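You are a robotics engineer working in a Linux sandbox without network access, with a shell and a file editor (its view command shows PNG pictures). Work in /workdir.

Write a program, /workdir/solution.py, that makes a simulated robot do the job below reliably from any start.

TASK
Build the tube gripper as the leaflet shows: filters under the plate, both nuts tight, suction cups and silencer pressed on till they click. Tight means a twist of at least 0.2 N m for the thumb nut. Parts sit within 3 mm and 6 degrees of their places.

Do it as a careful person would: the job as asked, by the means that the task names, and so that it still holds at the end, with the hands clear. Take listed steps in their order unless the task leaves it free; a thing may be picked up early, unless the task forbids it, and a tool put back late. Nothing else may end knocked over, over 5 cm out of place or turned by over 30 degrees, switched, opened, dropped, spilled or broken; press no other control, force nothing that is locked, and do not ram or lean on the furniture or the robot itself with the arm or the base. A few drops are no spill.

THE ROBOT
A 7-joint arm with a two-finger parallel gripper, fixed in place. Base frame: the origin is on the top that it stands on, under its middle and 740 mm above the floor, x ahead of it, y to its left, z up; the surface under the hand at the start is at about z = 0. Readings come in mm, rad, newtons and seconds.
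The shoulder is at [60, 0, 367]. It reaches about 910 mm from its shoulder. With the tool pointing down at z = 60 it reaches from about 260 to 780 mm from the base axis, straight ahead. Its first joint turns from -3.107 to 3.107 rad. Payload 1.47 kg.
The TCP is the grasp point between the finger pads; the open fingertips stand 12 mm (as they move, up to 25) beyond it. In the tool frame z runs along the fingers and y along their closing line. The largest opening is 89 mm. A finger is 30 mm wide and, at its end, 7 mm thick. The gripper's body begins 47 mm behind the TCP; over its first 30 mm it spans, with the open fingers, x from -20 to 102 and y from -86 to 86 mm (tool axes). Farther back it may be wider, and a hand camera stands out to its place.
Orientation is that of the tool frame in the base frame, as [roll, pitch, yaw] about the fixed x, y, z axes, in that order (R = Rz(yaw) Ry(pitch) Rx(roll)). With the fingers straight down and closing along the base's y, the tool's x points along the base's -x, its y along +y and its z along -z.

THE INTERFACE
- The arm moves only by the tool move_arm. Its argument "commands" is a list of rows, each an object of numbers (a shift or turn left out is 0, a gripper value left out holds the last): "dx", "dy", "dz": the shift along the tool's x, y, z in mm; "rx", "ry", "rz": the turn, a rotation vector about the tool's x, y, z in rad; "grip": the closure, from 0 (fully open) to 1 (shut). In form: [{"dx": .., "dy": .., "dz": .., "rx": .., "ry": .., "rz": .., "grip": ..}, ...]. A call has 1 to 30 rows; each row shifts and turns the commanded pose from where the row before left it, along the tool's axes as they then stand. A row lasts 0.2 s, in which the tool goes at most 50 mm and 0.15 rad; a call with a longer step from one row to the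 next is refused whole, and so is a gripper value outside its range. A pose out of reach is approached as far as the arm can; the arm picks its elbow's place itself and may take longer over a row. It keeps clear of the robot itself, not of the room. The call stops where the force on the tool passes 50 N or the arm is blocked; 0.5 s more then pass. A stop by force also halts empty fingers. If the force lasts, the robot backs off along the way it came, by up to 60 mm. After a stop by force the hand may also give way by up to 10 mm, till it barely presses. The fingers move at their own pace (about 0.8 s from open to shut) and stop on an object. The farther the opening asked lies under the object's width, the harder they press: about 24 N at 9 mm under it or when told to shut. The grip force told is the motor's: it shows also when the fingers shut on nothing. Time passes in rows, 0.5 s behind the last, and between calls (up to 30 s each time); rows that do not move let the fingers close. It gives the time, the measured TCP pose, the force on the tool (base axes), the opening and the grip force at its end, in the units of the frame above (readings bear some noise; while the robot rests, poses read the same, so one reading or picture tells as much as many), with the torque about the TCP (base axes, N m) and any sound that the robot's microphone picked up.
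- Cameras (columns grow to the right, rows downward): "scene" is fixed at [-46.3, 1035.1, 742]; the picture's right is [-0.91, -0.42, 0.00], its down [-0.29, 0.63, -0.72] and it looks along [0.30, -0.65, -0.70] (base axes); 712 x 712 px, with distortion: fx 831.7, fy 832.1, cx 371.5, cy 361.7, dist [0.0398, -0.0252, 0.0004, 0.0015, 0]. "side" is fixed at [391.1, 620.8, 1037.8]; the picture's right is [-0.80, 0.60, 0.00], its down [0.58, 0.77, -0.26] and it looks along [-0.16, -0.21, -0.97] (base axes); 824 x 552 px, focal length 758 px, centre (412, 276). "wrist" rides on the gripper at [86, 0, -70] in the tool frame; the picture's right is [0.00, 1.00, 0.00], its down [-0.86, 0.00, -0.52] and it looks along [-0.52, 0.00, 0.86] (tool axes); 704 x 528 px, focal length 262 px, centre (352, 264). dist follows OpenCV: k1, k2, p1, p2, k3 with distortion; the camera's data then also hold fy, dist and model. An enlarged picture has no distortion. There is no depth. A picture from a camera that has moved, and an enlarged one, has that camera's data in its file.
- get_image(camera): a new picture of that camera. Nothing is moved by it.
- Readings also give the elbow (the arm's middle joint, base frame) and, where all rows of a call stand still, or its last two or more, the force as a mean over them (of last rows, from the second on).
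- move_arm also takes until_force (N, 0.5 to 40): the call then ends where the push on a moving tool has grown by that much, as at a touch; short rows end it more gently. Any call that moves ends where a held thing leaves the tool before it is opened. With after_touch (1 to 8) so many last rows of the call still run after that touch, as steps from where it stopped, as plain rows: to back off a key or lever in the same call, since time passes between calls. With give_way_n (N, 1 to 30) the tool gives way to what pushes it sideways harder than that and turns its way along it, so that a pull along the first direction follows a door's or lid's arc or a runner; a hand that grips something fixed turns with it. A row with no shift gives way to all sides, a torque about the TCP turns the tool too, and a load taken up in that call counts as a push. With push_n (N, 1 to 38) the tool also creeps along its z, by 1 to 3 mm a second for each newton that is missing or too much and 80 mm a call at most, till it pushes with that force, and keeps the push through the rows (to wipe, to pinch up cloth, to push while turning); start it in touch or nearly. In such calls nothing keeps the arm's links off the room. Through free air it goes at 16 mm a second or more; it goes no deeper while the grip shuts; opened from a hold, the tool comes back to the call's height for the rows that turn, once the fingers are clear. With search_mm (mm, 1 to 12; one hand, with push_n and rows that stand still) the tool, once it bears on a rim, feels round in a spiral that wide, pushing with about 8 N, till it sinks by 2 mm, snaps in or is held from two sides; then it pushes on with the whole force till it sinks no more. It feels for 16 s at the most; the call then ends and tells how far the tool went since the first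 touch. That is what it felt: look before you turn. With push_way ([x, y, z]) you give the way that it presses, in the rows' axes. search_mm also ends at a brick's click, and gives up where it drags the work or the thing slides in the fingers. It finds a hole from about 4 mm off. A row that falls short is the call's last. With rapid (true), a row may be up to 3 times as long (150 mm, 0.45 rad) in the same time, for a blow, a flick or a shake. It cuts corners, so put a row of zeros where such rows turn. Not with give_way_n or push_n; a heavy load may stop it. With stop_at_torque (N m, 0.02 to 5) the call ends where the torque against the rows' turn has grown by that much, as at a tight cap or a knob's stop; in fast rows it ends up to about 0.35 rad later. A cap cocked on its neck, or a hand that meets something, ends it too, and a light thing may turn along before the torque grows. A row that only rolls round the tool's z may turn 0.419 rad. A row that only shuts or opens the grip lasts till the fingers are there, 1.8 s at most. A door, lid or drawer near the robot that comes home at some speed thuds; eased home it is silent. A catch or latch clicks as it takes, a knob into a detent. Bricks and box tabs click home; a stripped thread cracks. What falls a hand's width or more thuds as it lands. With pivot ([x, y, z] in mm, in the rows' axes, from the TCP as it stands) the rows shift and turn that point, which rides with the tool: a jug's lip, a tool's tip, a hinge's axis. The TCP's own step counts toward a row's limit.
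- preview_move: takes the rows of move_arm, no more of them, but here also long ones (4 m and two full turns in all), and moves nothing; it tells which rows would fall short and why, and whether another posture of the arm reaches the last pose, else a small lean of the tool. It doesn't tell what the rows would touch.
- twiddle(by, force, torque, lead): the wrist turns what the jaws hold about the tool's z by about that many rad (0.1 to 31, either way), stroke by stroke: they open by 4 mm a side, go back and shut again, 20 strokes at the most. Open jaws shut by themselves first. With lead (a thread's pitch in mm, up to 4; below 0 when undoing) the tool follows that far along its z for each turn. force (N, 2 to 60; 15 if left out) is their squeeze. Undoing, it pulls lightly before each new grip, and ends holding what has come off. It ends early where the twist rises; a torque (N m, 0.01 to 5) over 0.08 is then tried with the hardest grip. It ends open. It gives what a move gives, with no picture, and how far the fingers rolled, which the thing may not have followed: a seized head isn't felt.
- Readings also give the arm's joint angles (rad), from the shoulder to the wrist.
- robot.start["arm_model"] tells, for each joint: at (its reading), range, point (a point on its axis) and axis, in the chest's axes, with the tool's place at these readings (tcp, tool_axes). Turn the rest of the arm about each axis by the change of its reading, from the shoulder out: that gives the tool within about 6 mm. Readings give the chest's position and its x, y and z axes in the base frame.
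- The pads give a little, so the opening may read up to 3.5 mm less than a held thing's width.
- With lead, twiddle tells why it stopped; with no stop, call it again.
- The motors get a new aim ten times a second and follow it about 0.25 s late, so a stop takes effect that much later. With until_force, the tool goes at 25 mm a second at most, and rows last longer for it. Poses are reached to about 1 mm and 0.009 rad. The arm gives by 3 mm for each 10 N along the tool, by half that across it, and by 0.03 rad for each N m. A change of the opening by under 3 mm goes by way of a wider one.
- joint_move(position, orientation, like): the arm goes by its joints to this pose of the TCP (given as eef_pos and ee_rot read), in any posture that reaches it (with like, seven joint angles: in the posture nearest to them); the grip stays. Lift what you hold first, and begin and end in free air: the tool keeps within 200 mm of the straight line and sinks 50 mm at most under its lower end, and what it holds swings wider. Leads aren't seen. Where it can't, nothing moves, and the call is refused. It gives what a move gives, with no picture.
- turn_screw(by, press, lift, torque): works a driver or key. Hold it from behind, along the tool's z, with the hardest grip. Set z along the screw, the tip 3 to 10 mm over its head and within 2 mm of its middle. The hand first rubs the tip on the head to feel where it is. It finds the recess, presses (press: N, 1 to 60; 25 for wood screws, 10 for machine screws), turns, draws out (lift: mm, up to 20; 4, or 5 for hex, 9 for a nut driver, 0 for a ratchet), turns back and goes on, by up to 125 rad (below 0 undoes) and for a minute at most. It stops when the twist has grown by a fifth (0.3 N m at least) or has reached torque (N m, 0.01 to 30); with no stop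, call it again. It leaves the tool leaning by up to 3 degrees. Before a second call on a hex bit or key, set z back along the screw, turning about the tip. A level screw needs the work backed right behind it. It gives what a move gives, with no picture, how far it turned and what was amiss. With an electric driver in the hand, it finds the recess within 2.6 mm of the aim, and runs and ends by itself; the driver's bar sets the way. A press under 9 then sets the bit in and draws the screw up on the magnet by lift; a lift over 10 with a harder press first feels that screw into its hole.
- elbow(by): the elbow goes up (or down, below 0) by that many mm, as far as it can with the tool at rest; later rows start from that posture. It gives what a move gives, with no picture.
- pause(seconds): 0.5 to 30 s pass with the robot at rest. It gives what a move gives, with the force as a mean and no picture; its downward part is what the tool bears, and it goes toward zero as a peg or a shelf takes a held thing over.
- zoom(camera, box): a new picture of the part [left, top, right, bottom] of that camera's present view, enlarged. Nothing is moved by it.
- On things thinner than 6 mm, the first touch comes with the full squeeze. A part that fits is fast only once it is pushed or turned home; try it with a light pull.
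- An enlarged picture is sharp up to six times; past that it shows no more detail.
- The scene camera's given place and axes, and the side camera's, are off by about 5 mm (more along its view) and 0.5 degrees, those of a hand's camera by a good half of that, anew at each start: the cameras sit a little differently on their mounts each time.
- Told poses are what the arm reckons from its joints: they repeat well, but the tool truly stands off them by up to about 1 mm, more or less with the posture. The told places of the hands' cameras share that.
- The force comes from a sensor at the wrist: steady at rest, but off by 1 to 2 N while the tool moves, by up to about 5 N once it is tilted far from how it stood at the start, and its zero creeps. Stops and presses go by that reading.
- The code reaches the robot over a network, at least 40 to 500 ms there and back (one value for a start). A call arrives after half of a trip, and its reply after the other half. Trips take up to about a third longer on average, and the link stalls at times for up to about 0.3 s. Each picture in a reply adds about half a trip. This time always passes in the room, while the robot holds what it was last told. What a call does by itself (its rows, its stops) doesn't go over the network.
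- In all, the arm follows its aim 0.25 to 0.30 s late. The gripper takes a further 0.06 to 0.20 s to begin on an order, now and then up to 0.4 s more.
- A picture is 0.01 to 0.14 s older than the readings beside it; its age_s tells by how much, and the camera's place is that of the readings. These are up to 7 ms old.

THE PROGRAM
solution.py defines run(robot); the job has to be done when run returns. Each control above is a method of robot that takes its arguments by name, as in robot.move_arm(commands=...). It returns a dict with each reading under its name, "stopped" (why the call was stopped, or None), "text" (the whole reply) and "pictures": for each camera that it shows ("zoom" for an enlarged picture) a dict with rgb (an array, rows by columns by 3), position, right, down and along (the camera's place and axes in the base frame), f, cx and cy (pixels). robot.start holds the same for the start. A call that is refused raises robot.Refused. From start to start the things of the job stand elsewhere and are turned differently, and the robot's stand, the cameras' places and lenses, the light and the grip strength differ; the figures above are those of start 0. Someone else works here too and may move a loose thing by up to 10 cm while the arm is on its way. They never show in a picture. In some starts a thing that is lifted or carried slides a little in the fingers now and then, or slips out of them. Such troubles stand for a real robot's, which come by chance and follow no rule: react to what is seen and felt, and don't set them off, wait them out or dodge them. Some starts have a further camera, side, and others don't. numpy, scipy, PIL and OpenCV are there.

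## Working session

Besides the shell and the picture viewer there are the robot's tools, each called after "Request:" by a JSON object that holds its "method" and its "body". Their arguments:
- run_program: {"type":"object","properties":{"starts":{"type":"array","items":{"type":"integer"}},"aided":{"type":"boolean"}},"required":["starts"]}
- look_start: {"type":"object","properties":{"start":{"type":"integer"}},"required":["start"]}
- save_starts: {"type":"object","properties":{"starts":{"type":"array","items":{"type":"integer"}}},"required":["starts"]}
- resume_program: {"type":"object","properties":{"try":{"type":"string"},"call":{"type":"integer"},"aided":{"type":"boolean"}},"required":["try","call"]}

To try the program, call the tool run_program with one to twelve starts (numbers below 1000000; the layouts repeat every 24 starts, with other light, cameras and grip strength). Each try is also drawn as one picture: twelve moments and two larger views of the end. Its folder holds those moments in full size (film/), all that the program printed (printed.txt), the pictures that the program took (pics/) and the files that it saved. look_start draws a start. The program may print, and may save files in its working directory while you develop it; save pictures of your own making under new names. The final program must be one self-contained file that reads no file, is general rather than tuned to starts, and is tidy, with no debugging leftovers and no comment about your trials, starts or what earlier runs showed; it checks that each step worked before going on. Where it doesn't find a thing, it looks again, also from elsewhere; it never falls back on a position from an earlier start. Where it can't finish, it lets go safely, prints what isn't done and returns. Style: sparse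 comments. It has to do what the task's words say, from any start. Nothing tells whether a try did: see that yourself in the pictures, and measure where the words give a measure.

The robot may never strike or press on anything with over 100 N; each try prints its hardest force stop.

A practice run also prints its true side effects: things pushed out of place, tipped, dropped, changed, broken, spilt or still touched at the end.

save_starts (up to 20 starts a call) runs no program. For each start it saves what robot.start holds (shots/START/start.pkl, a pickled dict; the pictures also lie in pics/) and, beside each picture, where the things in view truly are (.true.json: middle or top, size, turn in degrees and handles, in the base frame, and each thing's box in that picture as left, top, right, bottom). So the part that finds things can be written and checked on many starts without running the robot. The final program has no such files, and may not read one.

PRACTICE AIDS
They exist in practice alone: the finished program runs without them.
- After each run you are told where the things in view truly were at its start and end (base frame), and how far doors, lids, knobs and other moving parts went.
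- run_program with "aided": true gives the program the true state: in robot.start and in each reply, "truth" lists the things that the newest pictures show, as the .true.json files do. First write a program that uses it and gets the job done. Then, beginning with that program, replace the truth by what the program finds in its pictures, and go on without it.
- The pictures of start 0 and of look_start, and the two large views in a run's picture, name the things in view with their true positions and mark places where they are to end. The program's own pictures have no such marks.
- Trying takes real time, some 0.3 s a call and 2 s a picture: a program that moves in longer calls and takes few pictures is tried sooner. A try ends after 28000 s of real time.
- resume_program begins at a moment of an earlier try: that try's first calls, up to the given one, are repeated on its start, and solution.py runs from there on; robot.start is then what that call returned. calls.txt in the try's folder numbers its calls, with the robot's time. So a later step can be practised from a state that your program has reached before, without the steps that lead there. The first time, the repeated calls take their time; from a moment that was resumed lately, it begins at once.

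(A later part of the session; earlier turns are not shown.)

```bash
cd /workdir && ls && ls src dev && wc -l src/*.py && cat dev/mk.sh && cat src/10_basics.py src/20_robot.py
```

```text
dev
pics
runs
shots
solution.py
src
start0
tmp
dev:
ba_body.py
base.py
fake.py
find_test.py
gather_tail.py
held.py
jm_tail.py
lib.py
mk.sh
mk_held.py
mont.py
ortho2.py
ortho_all.py
show.sh
stations.py
t_cal.py
t_fit.py
t_held.py
t_odd.py
t_plan.py
t_prof.py
t_spot.py
t_station.py
tail.py
tools.py
v_held.py
v_shows.py
vis.py

src:
10_basics.py
20_robot.py
30_bench.py
40_vision.py
50_fit.py
55_spot.py
57_plan.py
60_job.py
  188 src/10_basics.py
  171 src/20_robot.py
  120 src/30_bench.py
  128 src/40_vision.py
  203 src/50_fit.py
   80 src/55_spot.py
  188 src/57_plan.py
  440 src/60_job.py
 1518 total
#!/bin/bash
# mk.sh [extra files]: dev build; mk.sh final: clean build
cd /workdir
if [ "$1" = final ]; then cat src/*.py > solution.py; else cat src/*.py dev/tail.py "$@" > solution.py; fi
python -c "import ast;ast.parse(open('solution.py').read())" && wc -l solution.py
"""Builds the tube gripper: filters, cup plate, thumb nuts, suction cups, silencer. Lengths in mm."""
from contextlib import suppress
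from copy import copy
from dataclasses import dataclass
from functools import cached_property, lru_cache

import cv2
import numpy as np
from scipy.optimize import least_squares
from scipy.spatial.transform import Rotation

X, Y, Z = np.eye(3)


class Trouble(Exception):
    """A step did not work out."""


class Blocked(Trouble):
    """A step cannot be planned."""


# ---------------------------------------------------------------- poses and solids

def pose(place=(0, 0, 0), axes=np.eye(3)):
    T = np.eye(4)
    T[:3, :3], T[:3, 3] = axes, place
    return T


def turn(vector):
    return Rotation.from_rotvec(vector).as_matrix()


def turn_of(axes):
    return Rotation.from_matrix(axes).as_rotvec()


def put(T, points):
    """Points moved by a pose, or by each of a stack of poses."""
    points = np.asarray(points, float)
    shift = T[..., None, :3, 3] if points.ndim > 1 else T[..., :3, 3]
    return points @ np.swapaxes(T[..., :3, :3], -1, -2) + shift


def shifted(T, by):
    return pose(T[:3, 3] + by, T[:3, :3])


def nudged(T, steps):
    """Pose T shifted and turned about its origin by each step [x, y, z, rx, ry, rz]."""
    out = np.zeros(steps.shape[:-1] + (4, 4))
    out[..., :3, :3] = turn(steps[..., 3:]) @ T[:3, :3]
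    out[..., :3, 3] = T[:3, 3] + steps[..., :3]
    out[..., 3, 3] = 1
    return out


def unit(v):
    return v / (np.linalg.norm(v, axis=-1, keepdims=True) + 1e-12)


def dot(a, b):
    return (a * b).sum(-1)


def angle_between(a, b):
    return np.arccos(np.clip(dot(unit(a), unit(b)), -1, 1))


def swing(a, b):
    """The least turn that takes direction a to direction b."""
    across = np.cross(a, b)
    if np.linalg.norm(across) < 1e-9:
        across = np.cross(a, X if abs(a[0]) < 0.9 else Y)
    return turn(unit(across) * angle_between(a, b))


def grid(*axes):
    return np.stack(np.meshgrid(*axes, indexing='ij'), -1).reshape(-1, len(axes)).astype(float)


def span(a, b, step):
    return np.linspace(a, b, int(np.ceil(abs(b - a) / step)) + 1)


def ring(radius, z, count, x=0, y=0):
    a = np.arange(count) * 2 * np.pi / count
    return np.column_stack([x + radius * np.cos(a), y + radius * np.sin(a), np.full(count, z)])


def patch(x0, x1, y0, y1, z, step=6):
    return grid(span(x0, x1, step), span(y0, y1, step), [z])


def circle(radius, z, count, x=0, y=0, facing=1):
    """An edge on a level face, as its points, their normals within the face, and the way the face looks."""
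    return ring(radius, z, count, x, y), ring(1, 0, count), facing * Z


def line(a, b, count):
    return np.linspace(a, b, count), np.tile(unit(np.cross(Z, np.subtract(b, a))), (count, 1)), Z


@dataclass
class Solid:
    """A box, or with round set a cylinder along its z."""
    frame: np.ndarray
    half: np.ndarray
    round: bool = False
    colour: str = ''

    def moved(self, T):
        return Solid(T @ self.frame, self.half, self.round, self.colour)

    def local(self, points):
        return (points - self.frame[:3, 3]) @ self.frame[:3, :3]

    def distance(self, points):
        q = np.abs(self.local(points))
        if self.round:
            sides = [np.hypot(q[..., 0], q[..., 1]) - self.half[0], q[..., 2] - self.half[2]]
        else:
            sides = [q[..., k] - self.half[k] for k in range(3)]
        return np.sqrt(sum(np.maximum(s, 0) ** 2 for s in sides)) + np.minimum(np.maximum.reduce(sides), 0)

    def crossed(self, eye, points):
        """Whether the lines from the eye to the points pass through the bounding box."""
        a = self.local(eye)
        way = self.local(points) - a + 1e-9
        near, far = (-np.sign(way) * self.half - a) / way, (np.sign(way) * self.half - a) / way
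        return np.maximum(near.max(-1), 0) < np.minimum(far.min(-1), 1)

    def skin(self, step):
        if self.round:
            return put(self.frame, np.vstack([ring(self.half[0], z, 16) for z in span(-self.half[2], self.half[2], step)]))
        points = grid(*[span(-h, h, step) for h in self.half])
        return put(self.frame, points[(np.abs(points) > self.half - 1e-6).any(1)])


def box(x0, x1, y0, y1, z0, z1, colour=''):
    low, high = np.array([x0, y0, z0], float), np.array([x1, y1, z1], float)
    return Solid(pose((low + high) / 2), np.abs(high - low) / 2, False, colour)


def rod(x, y, radius, z0, z1, colour=''):
    return Solid(pose([x, y, (z0 + z1) / 2]), np.array([radius, radius, (z1 - z0) / 2]), True, colour)


def moved(solids, T):
    return [s.moved(T) for s in solids]


def hidden(solids, eye, points):
    out = np.zeros(points.shape[:-1], bool)
    for solid in solids:
        out |= solid.crossed(eye, points)
    return out


def gaps(solids, points, most=30.0):
    """Each point's distance from the nearest solid, up to most."""
    flat = points.reshape(-1, 3)
    out = np.full(len(flat), most, float)
    columns = np.ascontiguousarray(flat.T)
    low, high = columns.min(1), columns.max(1)
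    for solid in solids:
        middle, size = solid.frame[:3, 3], np.abs(solid.frame[:3, :3]) @ solid.half + most
        if (middle + size < low).any() or (middle - size > high).any():
            continue
        near = np.flatnonzero(np.all([np.abs(c - m) < s for c, m, s in zip(columns, middle, size)], 0))
        out[near] = np.minimum(out[near], solid.distance(flat[near]))
    return out.reshape(points.shape[:-1])


def cheapest(prior, penalty, batch=40):
    """The index and cost of the least prior + penalty; penalties are worked out only where needed."""
    order = np.argsort(prior)[:np.isfinite(prior).sum()]
    best, least = None, np.inf
    for chunk in np.split(order, range(batch, len(order), batch)):
        if not len(chunk) or prior[chunk[0]] >= least:
            break
        cost = prior[chunk] + penalty(chunk)
        if cost.min() < least:
            best, least = chunk[cost.argmin()], cost.min()
    return best, least


# ---------------------------------------------------------------- the robot

SHOULDER = np.array([60.0, 0, 367])
UPPER_ARM, UPPER_ARM_BEND, FOREARM, FOREARM_BEND = 297.7, 0.1773, 351.2, 0.2225
CAMERA = pose([86, 0, -70], np.array([[0, 1, 0], [-0.8575, 0, -0.5145], [-0.5145, 0, 0.8575]]).T)
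WIDEST = 88.8
STAND_OFF = 45
MAST = np.array([-103.0, 184])
STAND = [box(-140, 133, -127, 218, 62, 101, 'dark'), rod(0, 0, 118, 0, 62, 'dark'), rod(60, 0, 68, 100, 440),
         box(-55, 0, -40, 40, 100, 165), rod(*MAST, 45, 100, 1200, 'dark')]
DOWN = np.diag([1.0, -1, -1])


def tip_depth(opening):
    """How far the fingertips stand beyond the TCP."""
    return np.sqrt(57 ** 2 - ((opening - 17) / 2) ** 2) - 32.4


def finger_solids(opening):
    h, t = opening / 2, tip_depth(opening)
    return [box(x0, x1, side * y0, side * y1, z0, z1, 'dark') for side in (-1, 1) for x0, x1, y0, y1, z0, z1 in (
        (-16, 16, h, h + 7.5, t - 40, t), (-8.5, 8.5, h + 7.5, h + 14.5, t - 40, t - 6.5))]


def body_solids(opening):
    h, t = opening / 2, tip_depth(opening)
    links = [box(x0, x1, side * y0, side * y1, z0, z1, 'dark') for side in (-1, 1) for x0, x1, y0, y1, z0, z1 in (
        (-14.5, 14.5, h + 2, h + 17.5, t - 53, t - 40), (-9, 9, h + 2, h + 50, t - 85, t - 53))]
    return links + [box(-21, 29, -52, 52, -80, -48), box(-37, 37, -52, 52, -155, -80),
                    box(-56, -33, -25, 25, -120, -82), box(-48, 48, -48, 48, -290, -155)]


@lru_cache(None)
def hand_skin(opening):
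    """Points on the hand, and the extra room that each one wants."""
    camera = [box(74, 109, -13, 13, -100, -66), box(36, 74, -6, 6, -130, -95)]
    fine = np.vstack([s.skin(5) for s in finger_solids(opening)])
    fine = fine[(fine[:, 2] > tip_depth(opening) - 12) | (np.arange(len(fine)) % 3 == 0)]
    coarse = np.vstack([s.skin(14 if s.frame[2, 3] > -90 else 30) for s in body_solids(opening) + camera])
    return np.vstack([fine, coarse]), np.r_[np.zeros(len(fine)), np.clip(-coarse[:, 2] / 12, 2, 10)]


def bearing(place):
    return np.arctan2(place[..., 1], place[..., 0] - SHOULDER[0])


def turned(a, b, about):
    return np.arctan2(dot(np.cross(a, b), about), dot(a, b))


def posture(tools):
    """The joint angles that reach each pose with the elbow up, and their cost (infinite out of reach)."""
    along = tools[..., :3, 2]
    flange = tools[..., :3, 3] - 247 * along - SHOULDER
    offset = unit(np.cross(along, np.cross(Z, flange)))
    for _ in range(8):
        wrist = flange - 76 * offset
        stretch = np.linalg.norm(wrist, axis=-1, keepdims=True)
        side = unit(np.cross(Z, wrist))
        rise = np.arccos(np.clip((UPPER_ARM ** 2 + stretch ** 2 - FOREARM ** 2) / (2 * UPPER_ARM * stretch), -1, 1))
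        elbow = UPPER_ARM * (np.cos(rise) * unit(wrist) + np.sin(rise) * np.cross(unit(wrist), side))
        forearm = unit(wrist - elbow)
        forearm = np.cos(FOREARM_BEND) * forearm + np.sin(FOREARM_BEND) * np.cross(side, forearm)
        hinge = unit(np.cross(forearm, along))
        hinge *= np.where(dot(hinge, side) < 0, -1, 1)[..., None]
        offset = unit(offset + np.cross(along, hinge))
    lift = turned(Z, elbow, side) - UPPER_ARM_BEND
    joints = np.stack([np.arctan2(wrist[..., 1], wrist[..., 0]), lift, 0 * lift,
                       (turned(Z, forearm, side) - lift) % (2 * np.pi), turned(side, hinge, forearm),
                       turned(forearm, along, hinge), turned(offset, tools[..., :3, 0], along)], -1)
    fold, twist, bend, roll = joints[..., 3], np.abs(joints[..., 4]), joints[..., 5], np.abs(joints[..., 6])
    stretch, reach = stretch[..., 0], np.hypot(wrist[..., 0], wrist[..., 1])
    cost = (np.maximum(roll - 2, 0) + 2 * np.maximum(twist - 0.6, 0) + 4 * np.maximum(0.35 - bend, 0)
            + np.maximum(stretch - 620, 0) / 15 + 5 * np.maximum(fold - 2.85, 0))
    able = (roll < 2.85) & (twist < 1.3) & (bend > 0.1) & (stretch < 644) & (fold < 3.05) & (reach > 110)
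    return joints, np.where(able, cost, np.inf)


def arm_places(joints):
    """The tool's pose and points along the middle of the links, for each row of joint angles."""
    axes = [turn(np.outer(angles, axis)) for angles, axis in zip(joints.T, (Z, Y, Z, Y, Z, Y, Z))]
    upper = axes[0] @ axes[1] @ axes[2]
    elbow = SHOULDER + upper @ [52.5, 0, 293]
    wrist = elbow + upper @ axes[3] @ [-77.5, 0, 342.5]
    hand = upper @ axes[3] @ axes[4] @ axes[5]
    tools = np.tile(np.eye(4), (len(joints), 1, 1))
    tools[:, :3, :3], tools[:, :3, 3] = hand @ axes[6] @ turn(np.pi * Z), wrist + hand @ [-76, 0, 247]
    links = [(SHOULDER + elbow) / 2] + [elbow + k * (wrist - elbow) for k in np.linspace(0, 1, 6)]
    return tools, np.stack(links, 1)


def facing_down(places, spins, leans):
    """Tool poses whose x is spun from the outward direction, and that lean outward."""
    out = turn(np.outer(bearing(places) + 0 * spins, Z))
    tools = np.tile(np.eye(4), (len(spins), 1, 1))
    tools[:, :3, :3], tools[:, :3, 3] = out @ turn(np.outer(-leans, Y)) @ turn(np.outer(spins, Z)) @ DOWN, places
    return tools


class Arm:
    def __init__(self, robot):
        self.robot, self.clicks = robot, 0
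        self.note(robot.start)

    def note(self, reply):
        self.tool = pose(reply['eef_pos'], Rotation.from_euler('xyz', reply['ee_rot']).as_matrix())
        self.opening, self.joints = reply['gripper_width'], np.array(reply['joint angles'])
        self.clicks += any(word in str(reply.get('heard')) for word in ('snap', 'click'))
        self.reply = reply
        return reply

    def check(self):
        if self.reply['stopped']:
            raise Trouble('the arm was stopped: ' + self.reply['stopped'])

    def rows(self, way, step):
        rows, last = [], self.tool
        for tool in way:
            shift, spin = tool[:3, 3] - last[:3, 3], turn_of(last[:3, :3].T @ tool[:3, :3])
            count = int(np.ceil(max(np.linalg.norm(shift) / step, np.linalg.norm(spin) / 0.145, 1)))
            for k in range(count):
                axes = last[:3, :3] @ turn(spin * k / count)
                rows.append(dict(zip(('dx', 'dy', 'dz', 'rx', 'ry', 'rz'), (np.r_[shift @ axes, spin] / count).tolist())))
            last = tool
        return rows

    def move(self, rows, **options):
        return self.note(self.robot.move_arm(commands=rows, **options))

    def follow(self, way, step=48, opening=None):
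        """Goes through the poses, comes to rest, and then sets the fingers."""
        rows = self.rows(way, step) + [{} if opening is None else {'grip': 1 - opening / WIDEST}]
        for k in range(0, len(rows), 30):
            self.move(rows[k:k + 30])
            self.check()

    def settle(self, tool):
        for _ in range(3):
            off = np.linalg.norm(tool[:3, 3] - self.tool[:3, 3])
            if off < 0.5 and np.linalg.norm(turn_of(tool[:3, :3].T @ self.tool[:3, :3])) < 0.005:
                return
            self.follow([tool], 20)
        if np.linalg.norm(tool[:3, 3] - self.tool[:3, 3]) > 3:
            raise Trouble('a pose is out of reach')

    def feel(self, tool, force, step=5):
        """Goes toward the pose till it touches; whether it did."""
        distance = np.linalg.norm(tool[:3, 3] - self.tool[:3, 3])
        return bool(self.move(self.rows([tool], max(step, distance / 28))[:30], until_force=force)['stopped'])

    def open(self, opening):
        self.move([{'grip': 1 - opening / WIDEST}])

    def sweep(self, start, goal, tool=None):
        """Goes straight by the joints, in halves where one move would bulge, sink or be refused."""
        halfway = (start + goal) / 2
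        first, middle, last = arm_places(np.array([start, halfway, goal]))[0]
        bulge, short = (middle - (first + last) / 2)[:3, 3], np.abs(goal - start).max() < 0.2
        tool = last if tool is None else tool
        if short or np.linalg.norm(bulge) < 140 and bulge[2] > -30:
            try:
                orientation = Rotation.from_matrix(tool[:3, :3]).as_euler('xyz')
                self.note(self.robot.joint_move(position=tool[:3, 3].tolist(), orientation=orientation.tolist(), like=goal.tolist()))
                return self.check()
            except self.robot.Refused:
                if short:
                    return self.follow([tool])
        self.sweep(start, halfway)
        self.sweep(halfway, goal, tool)
```

```bash
cd /workdir && cat src/30_bench.py src/57_plan.py
```

```text
# ---------------------------------------------------------------- the kit

BODY_TOP = 54
BOARD = box(-361, -161, -97, 63, 0, 6, 'white')
REST = box(169, 387, -121, -33, 0, 6, 'dark')
FIXTURES = [
    box(-117, 117, -28, 28, 32, BODY_TOP, 'white'), rod(0, 0, 31, 8, 32), box(-75, 75, -55, 55, 0, 8, 'dark'),
    rod(-100, 0, 4, BODY_TOP, 84), rod(100, 0, 4, BODY_TOP, 84),
    box(-85, -35, 28, 70, 20, 32), rod(-60, 56, 7.5, 32, 44, 'blue'),
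    BOARD, *[rod(x, y, 3, 6, 12) for x in (-317, -261, -206) for y in (33, -17, -68)], rod(-261, -68, 7, 6, 19),
    REST, box(198, 208, -115, -39, 6, 18, 'dark'), box(348, 358, -115, -39, 6, 18, 'dark')]
ROOM = [box(-2000, 2000, -2000, 2000, -100, 0), box(-900, -670, -900, 900, 0, 900), box(-900, 900, -700, -440, 0, 900)]
LEAFLET = [box(-210, 210, -90, 0, 0, 297, 'white').moved(pose([0, 97, 0], turn(0.44 * X)))]
PARCEL = [box(-175, 175, -97, 97, 0, 70, 'bronze')]


class Round:
    """A part that is round about its z, with its middle at the origin.

    Each of its grips, best first, is a height on its axis and how far the fingertips reach beyond that point.
    """
    spins, rolls, shifts = np.arange(24) * np.pi / 12, (0,), (0, -5, 5, -9, 9)

    def __init__(self, name, colour, circles, stack, grips, faces, spots=()):
        self.name, self.colour, self.grips = name, colour, grips
        self.circles = np.array(circles, float)
        self.solids = [rod(0, 0, r, z0, z1, colour) for r, z0, z1 in stack]
        self.height, self.radius = 2 * stack[-1][2], max(r for r, _, _ in stack)
        self.size = np.hypot(self.radius, self.height / 2)
        wide = self.circles[self.circles[:, 1] > self.radius - 0.3, 0]
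        self.flanks = wide if len(wide) > 2 else span(wide[0] + 1.5, wide[1] - 1.5, 3.5)
        core = [ring(0.8 * r, z, 6) for z, r in circles]
        self.spots = [(np.vstack(core), np.zeros(3), 1)] + [(ring(r, z, 12), np.sign(z) * Z, sign) for z, r, sign in spots]
        self.lines = [circle(r, z, 24, facing=np.sign(z)) for z, r in faces]
        self.skin = np.vstack([ring(r, z, 12) for r, z0, z1 in stack for z in (z0, z1)])

    def outline(self, T, eye):
        """Points on the outline as the eye sees it, their outward normals, and which of them count."""
        middle, axis = T[:, None, :3, 3], T[:, None, :3, 2]
        sight = unit(middle - eye)
        across = unit(np.cross(axis, sight))
        plane = ring(1, 0, 36)
        normals = plane[:, :1] * across + plane[:, 1:2] * np.cross(sight, across)
        rise = dot(normals, axis)[..., None]
        furthest = (rise * self.circles[:, 0] + np.sqrt(np.maximum(1 - rise ** 2, 0)) * self.circles[:, 1]).argmax(-1)
        z, r = self.circles[furthest, :1], self.circles[furthest, 1:]
        points = [middle + z * axis + r * unit(normals - rise * axis)]
        points += [middle + self.flanks[:, None] * axis + side * self.radius * across for side in (-1, 1)]
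        normals = [normals] + [np.broadcast_to(side * across, points[1].shape) for side in (-1, 1)]
        points = np.concatenate(points, 1)
        return points, np.concatenate(normals, 1), np.ones(points.shape[:2], bool)


class Plate:
    """The cup plate, with the middle of its slab at the origin."""
    name, colour, height, radius, size = 'cup plate', 'white', 14, 28, 120
    grips = [(0, 4.5), (0, 2.5), (0, 0.5)]
    spins, rolls, shifts = np.array([0, np.pi]), (0, -0.08, 0.08, -0.16, 0.16), (0, -12, 12, -24, 24)
    half = np.array([117, 28, 7.0])
    nipples = grid([-50, 0, 50], [-17, 17], [7])

    def __init__(self):
        self.solids = [Solid(pose(), self.half, colour='white')]
        self.solids += [rod(x, y, r, z, z + h) for x, y, z in self.nipples for r, h in ((8, 5), (3.3, 14))]
        self.spots = [(patch(-110, 110, -22, 22, 7, 15), Z, 1), (np.vstack([ring(2, 7, 4, x) for x in (-100, 100)]), Z, -1)]
        self.lines = [circle(4.6, 7, 20, x) for x in (-100, 100)] + [circle(1.5, 21, 8, x, y) for x, y, _ in self.nipples]
        self.skin = self.solids[0].skin(14)
        self.edges = []
        for k, along in ((0, 1), (1, 0)):
            for side, level in grid([-1, 1], [-1, 1]):
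                for step in span(4 - self.half[along], self.half[along] - 4, 6 if k == 0 else 10):
                    out, way = side * np.eye(3)[k], np.eye(3)[along]
                    self.edges.append((out * self.half + level * Z * self.half + step * way, out, level * Z, way))
        self.edges = np.moveaxis(np.array(self.edges), 1, 0)

    def outline(self, T, eye):
        points = put(T, self.edges[0])
        wall, lid, way = (v @ np.swapaxes(T[:, :3, :3], 1, 2) for v in self.edges[1:])
        normals = unit(np.cross(way, points - eye))
        normals *= np.sign(dot(normals, wall + lid))[..., None]
        return points, normals, (dot(wall, eye - points) > 0) != (dot(lid, eye - points) > 0)


FILTER = Round('filter', 'bronze', [(-11, 6.7), (-9.8, 7.9), (9.8, 7.9), (11, 6.7)], [(8, -11, 11)],
               grips=[(5.5, 6.5), (5.5, 4.5), (5.5, 2), (8, 1.5)], faces=[(-11, 6.7), (11, 6.7)])
NUT = Round('thumb nut', 'dark', [(-2.5, 13.65), (7, 13.65), (7.5, 13.1)], [(8.6, -7.5, -2.5), (13.8, -2.5, 7.5)],
            grips=[(2.5, 6), (2.5, 4), (2.5, 2.5), (2.5, 0.5)], faces=[(7.5, 13.1), (7.5, 6.55), (7.5, 4.3)],
            spots=[(7.5, 5.4, -1), (7.5, 8, 1), (-7.5, 7.5, -1)])
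CUP = Round('suction cup', 'blue', [(-12.5, 7.55), (-1, 10.9), (4.5, 11), (11.5, 11.1), (12.5, 11.05)],
            [(7.5, -12.5, -3), (11, -3, 12.5)],
            grips=[(4, 7.5), (4, 5), (4, 2.5), (6.5, 2), (0, 3)], faces=[(12.5, 11.05), (8.2, 1.95)])
SILENCER = Round('silencer', 'dark', [(-21, 2.5), (-11, 7), (-10, 7.75), (20, 7.8), (21, 7)], [(3.5, -21, -11), (8, -11, 21)],
                 grips=[(10, 11), (10, 6), (3, 5), (3, 2.5)], faces=[(21, 7)])
PLATE = Plate()
SHAPES = [FILTER, PLATE, NUT, CUP, SILENCER]
BODY_LINES = [
    *[line([-112, y, BODY_TOP], [112, y, BODY_TOP], 36) for y in (-28, 28)],
    *[line([x, -24, BODY_TOP], [x, 24, BODY_TOP], 12) for x in (-117, 117)],
    *[circle(8.7, BODY_TOP, 32, x) for x in (-50, 0, 50)], circle(7.5, 44, 16, -60, 56), circle(5.7, 44, 16, -60, 56)]


@dataclass(eq=False)
class Seat:
    """Where a part goes. It meets its mate entry above that place, and may be let go up to slack above it."""
    shape: object
    place: tuple
    entry: float
    slack: float
    force: float
    clicks: bool = False


SEATS = [*[Seat(FILTER, (x, 0, 51), 14, 8, 4) for x in (-50, 0, 50)],
         Seat(PLATE, (0, 0, 61), 30, 0, 10),
         *[Seat(NUT, (x, 0, 75.5), 16, 9, 4) for x in (-100, 100)],
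         *[Seat(CUP, (x, y, 86), 8.5, 0, 10, True) for y in (-17, 17) for x in (-50, 0, 50)],
         Seat(SILENCER, (-60, 56, 55), 10, 0, 15, True)]
PITCH, TIGHT = 1.25, 0.35


# ---------------------------------------------------------------- planning

def spun(T, spins):
    return nudged(T, np.outer(spins, np.r_[0, 0, 0, T[:3, 2]]))


def displaced(tools, by):
    out = tools.copy()
    out[..., :3, 3] += by
    return out


def between(a, b, step):
    """Poses along the straight way from a to b."""
    whole = np.r_[b[:3, 3] - a[:3, 3], turn_of(b[:3, :3] @ a[:3, :3].T)]
    return nudged(a, np.outer(np.linspace(0, 1, int(np.linalg.norm(whole[:3]) / step) + 2), whole))


def risk(room):
    return np.where(room > 1, 2.5 * np.exp(-np.abs(room) / 3), np.inf)


class Space:
    """The things that the arm has to keep clear of; with give, the hand may come that much too near."""

    def __init__(self, solids, give=0):
        self.solids, self.give = solids, give
        tops = [s.frame[2, 3] + np.abs(s.frame[2, :3]) @ s.half for s in solids]
        self.floors = [s for s, top in zip(solids, tops) if top < 8.5]
        self.walls = [s for s, top in zip(solids, tops) if top >= 8.5]
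        self.tall = [s for s, top in zip(solids, tops) if top > 200 and s.distance(SHOULDER) > 0]

    def room(self, tools, opening, load=np.zeros((0, 3)), solids=None):
        """The least free room round the hand and its load at each of the tool's poses."""
        points, extra = hand_skin(round(opening))
        points, extra = np.vstack([points, load]), np.r_[extra, np.zeros(len(load))]
        return (gaps(self.solids if solids is None else solids, put(tools, points), 32) - extra).min(-1) + self.give

    def arm_room(self, joints):
        return gaps(self.tall, arm_places(joints)[1], 110).min(-1) - 70

    def approach_cost(self, tools, way, opening, shut):
        """The cost of coming to each pose against its way with the fingers open, and of shutting them there."""
        joints, cost = posture(tools)
        checks = [(0, shut, self.floors, 0.3), (0, opening, self.walls, 1), (0, shut, self.walls, 0.1)]
        checks += [(back, opening, self.walls, 0.3) for back in (12, 28, STAND_OFF)]
        cost += posture(displaced(tools, STAND_OFF * way))[1] / 2
        for back, width, solids, weight in checks:
            able = np.isfinite(cost)
            if able.any():
                cost[able] += weight * risk(self.room(displaced(tools, back * way)[able], width, solids=solids))
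        return cost + risk(self.arm_room(joints))

    def route(self, start, joints, goal, openings, load):
        """A free way: straight to a first pose, by the joints to a second, and straight on to the goal."""
        def stops(tool):
            inward = unit((SHOULDER - tool[:3, 3]) * [1, 1, 0])
            tools = np.array([shifted(tool, up * Z + pull * inward) for up, pull in grid([0, 35, 80, 140, 230], [0, 70, -70])])
            angles, cost = posture(tools)
            return tools, angles, 30 * cost + np.linalg.norm(tools[:, :3, 3] - tool[:3, 3], axis=1)

        @lru_cache(None)
        def leg_is_free(end, k):
            tools = between((start, goal)[end], (firsts, seconds)[end][k], 15)
            room = self.room(tools, openings[end], load)
            return room.min() > min(room[0] - 1, 8) and self.room(tools[-1], max(openings), load) > 20

        def path(choice):
            i, j, high = choices[choice]
            ends = np.array([first_joints[i] + drift, second_joints[j]])
            middle = np.array([[ends[:, 0].mean(), -0.1, 0, 2.0, 0, 1.24, ends[:, 6].mean()]])
            return np.vstack([ends[:1], middle[:high], ends[1:]])

        def penalty(chunk):
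            i, j, _ = choices[chunk[0]]
            if not (leg_is_free(0, i) and leg_is_free(1, j)):
                return np.inf
            corners = path(chunk[0])
            angles = np.vstack([np.linspace(a, b, int(np.abs(b - a).max() / 0.06) + 2) for a, b in zip(corners, corners[1:])])
            return 0 if self.arm_room(angles).min() > 5 and self.room(arm_places(angles)[0], openings[1], load).min() > 17 else np.inf

        (firsts, first_joints, first_cost), (seconds, second_joints, second_cost) = stops(start), stops(goal)
        first_cost[0], drift = 0, joints - first_joints[0]
        choices = grid(range(len(firsts)), range(len(seconds)), [0, 1]).astype(int)
        best, _ = cheapest(first_cost[choices[:, 0]] + second_cost[choices[:, 1]] + 350 * choices[:, 2], penalty, 1)
        if best is None:
            raise Blocked('no free way for the arm')
        return firsts[choices[best, 0]], path(best), seconds[choices[best, 1]]

    def viewpoint(self, target, distance, slant, others, joints):
        """A pose that looks at the target from another side than the other rays, and its own ray."""
        spin, lean, off, far = grid(np.linspace(-2.6, 2.6, 13), [-0.3, 0, 0.3, 0.55], [0.3, 0.52, 0.72], [1, 1.25, 1.55]).T
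        tools = facing_down(target, spin, lean)
        rays = np.einsum('nij,nj->ni', tools[:, :3, :3], np.column_stack([-np.sin(off), 0 * off, np.cos(off)]))
        eyes = target - distance * far[:, None] * rays
        tools[:, :3, 3] = eyes - tools[:, :3, :3] @ CAMERA[:3, 3]
        angles, cost = posture(tools)
        cost += np.abs(lean) + 2 * (far - 1) + 2 * np.abs(angle_between(rays, -Z) - slant) + 0.15 * np.abs(angles - joints).max(1)
        cost += (distance > 240) * 3 * (off - 0.3) + sum(4 * np.maximum(1.0 - angle_between(rays, ray), 0) for ray in others)
        marks = target + grid([-8, 8], [-8, 8], [0, 6])
        blinds = [s for s in self.walls if s.distance(marks).min() > 1]

        def penalty(chunk):
            free = (self.room(tools[chunk], WIDEST) > 21) & (self.arm_room(angles[chunk]) > 10)
            return np.where(free, 6 * hidden(blinds, eyes[chunk, None], np.tile(marks, (len(chunk), 1, 1))).mean(1), np.inf)

        best, _ = cheapest(cost, penalty)
        if best is None:
            raise Blocked('no free place to look from')
        return tools[best], rays[best]

    def best_pose(self, tools, ways, shape, extra=0):
        """Of the tool's poses about a part the one that is best to come to, the opening for it, and the cost."""
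        ways, width, best = np.broadcast_to(ways, (len(tools), 3)), 2 * shape.radius, (None, None, np.inf)
        prior = posture(tools)[1] + lean_cost(tools) + extra
        for margin, price in ((14, 0), (7, 0.5)):
            index, cost = cheapest(np.where(prior + price < best[2], lean_cost(tools) + extra + price, np.inf),
                                   lambda k: self.approach_cost(tools[k], ways[k], width + margin, width), 12)
            if cost < best[2]:
                best = tools[index], width + margin, cost
        return best

    def least_cost(self, tools, width, extra):
        """For each row of poses a quick lower bound on what best_pose finds."""
        tips = grid([-16, 16], [-width / 2 - 7, width / 2 + 7], [tip_depth(width)])
        cost = np.where(put(tools, tips)[..., 2].min(-1) + self.give > 1, lean_cost(tools) + extra, np.inf)
        cost[np.isfinite(cost)] += posture(tools[np.isfinite(cost)])[1]
        return cost.min(1)

    def grasp(self, part, goals):
        """The best way to take the part so that it can be put at one of the goals: tool pose, opening and cost."""
        grips, prices = ways_to_hold(part.shape)
        spin, roll = grid(part.shape.spins, part.shape.rolls).T
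        picks = spun(level(part), spin) @ nudged(pose(), np.outer(roll, np.r_[0, 0, 0, X])) @ grips[:, None]
        puts, askew = goals @ grips[:, None], 12 * np.abs(roll)
        least = [self.least_cost(tools, 2 * part.shape.radius, extra) for tools, extra in ((picks, askew), (puts, 0))]
        found = {}

        def penalty(chunk):
            k = chunk[0]
            found[k] = self.best_pose(picks[k], -picks[k, :, :3, 2], part.shape, self.snag(part, picks[k]) + askew)
            if found[k][0] is None:
                return np.inf
            return found[k][2] - least[0][k] + self.best_pose(puts[k], Z, part.shape)[2] - least[1][k]

        best, cost = cheapest(prices + least[0] + least[1], penalty, 1)
        return (None, None, cost) if best is None else (*found[best][:2], cost)

    def snag(self, part, tools):
        """The cost of what the part would brush against as each tool draws it out."""
        skin = put(part.T, part.shape.skin)
        room = gaps(self.walls, skin - tools[:, None, None, :3, 2] * np.array([8, 18, 30, 45])[:, None, None]).min((1, 2))
        return np.clip(-room, 0, 6) ** 2 / 2


def lean_cost(tools):
    lean = angle_between(tools[..., :3, 2], -Z)
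    return np.where(lean < 1.2, lean ** 2, np.inf)


def level(part):
    """The part's pose; a round one's spun about its axis so that its y lies level."""
    if part.shape is PLATE:
        return part.T
    axis = part.T[:3, 2] * (-1 if part.shape is FILTER and part.T[2, 2] < 0 else 1)
    across = unit(np.cross(Z + 1e-6 * X, axis))
    return pose(part.place, np.column_stack([np.cross(across, axis), across, axis]))


def squared(shape, T):
    """A pose in the tool's frame, turned as the flat pads turn what they hold."""
    axis = unit(T[:3, 2] * [1, 0, 1])
    if shape is FILTER and axis[2] > 0:
        axis = -axis
    return pose(T[:3, 3], np.column_stack([np.cross(-Y, axis), -Y, axis]))


@lru_cache(None)
def ways_to_hold(shape):
    """The tool's poses in the shape's frame, and how much worse each one holds than the best."""
    lean, rank, shift = grid(np.radians(np.arange(-160, 161, 10)), range(len(shape.grips)), shape.shifts).T
    height, depth = np.array(shape.grips)[rank.astype(int)].T
    grips = displaced(nudged(pose(axes=DOWN), np.outer(lean, np.r_[0, 0, 0, Y])), np.outer(height, Z))
    grips[:, :3, 3] += grips[:, :3, 2] * (depth - tip_depth(2 * shape.radius))[:, None]
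    grips[:, :3, 3] += shift[:, None] * (X if shape is PLATE else grips[:, :3, 0])
    return grips, 0.6 * np.abs(lean) + 0.4 * rank * (1 + rank / 4) + np.abs(shift) / max(shape.shifts)
```

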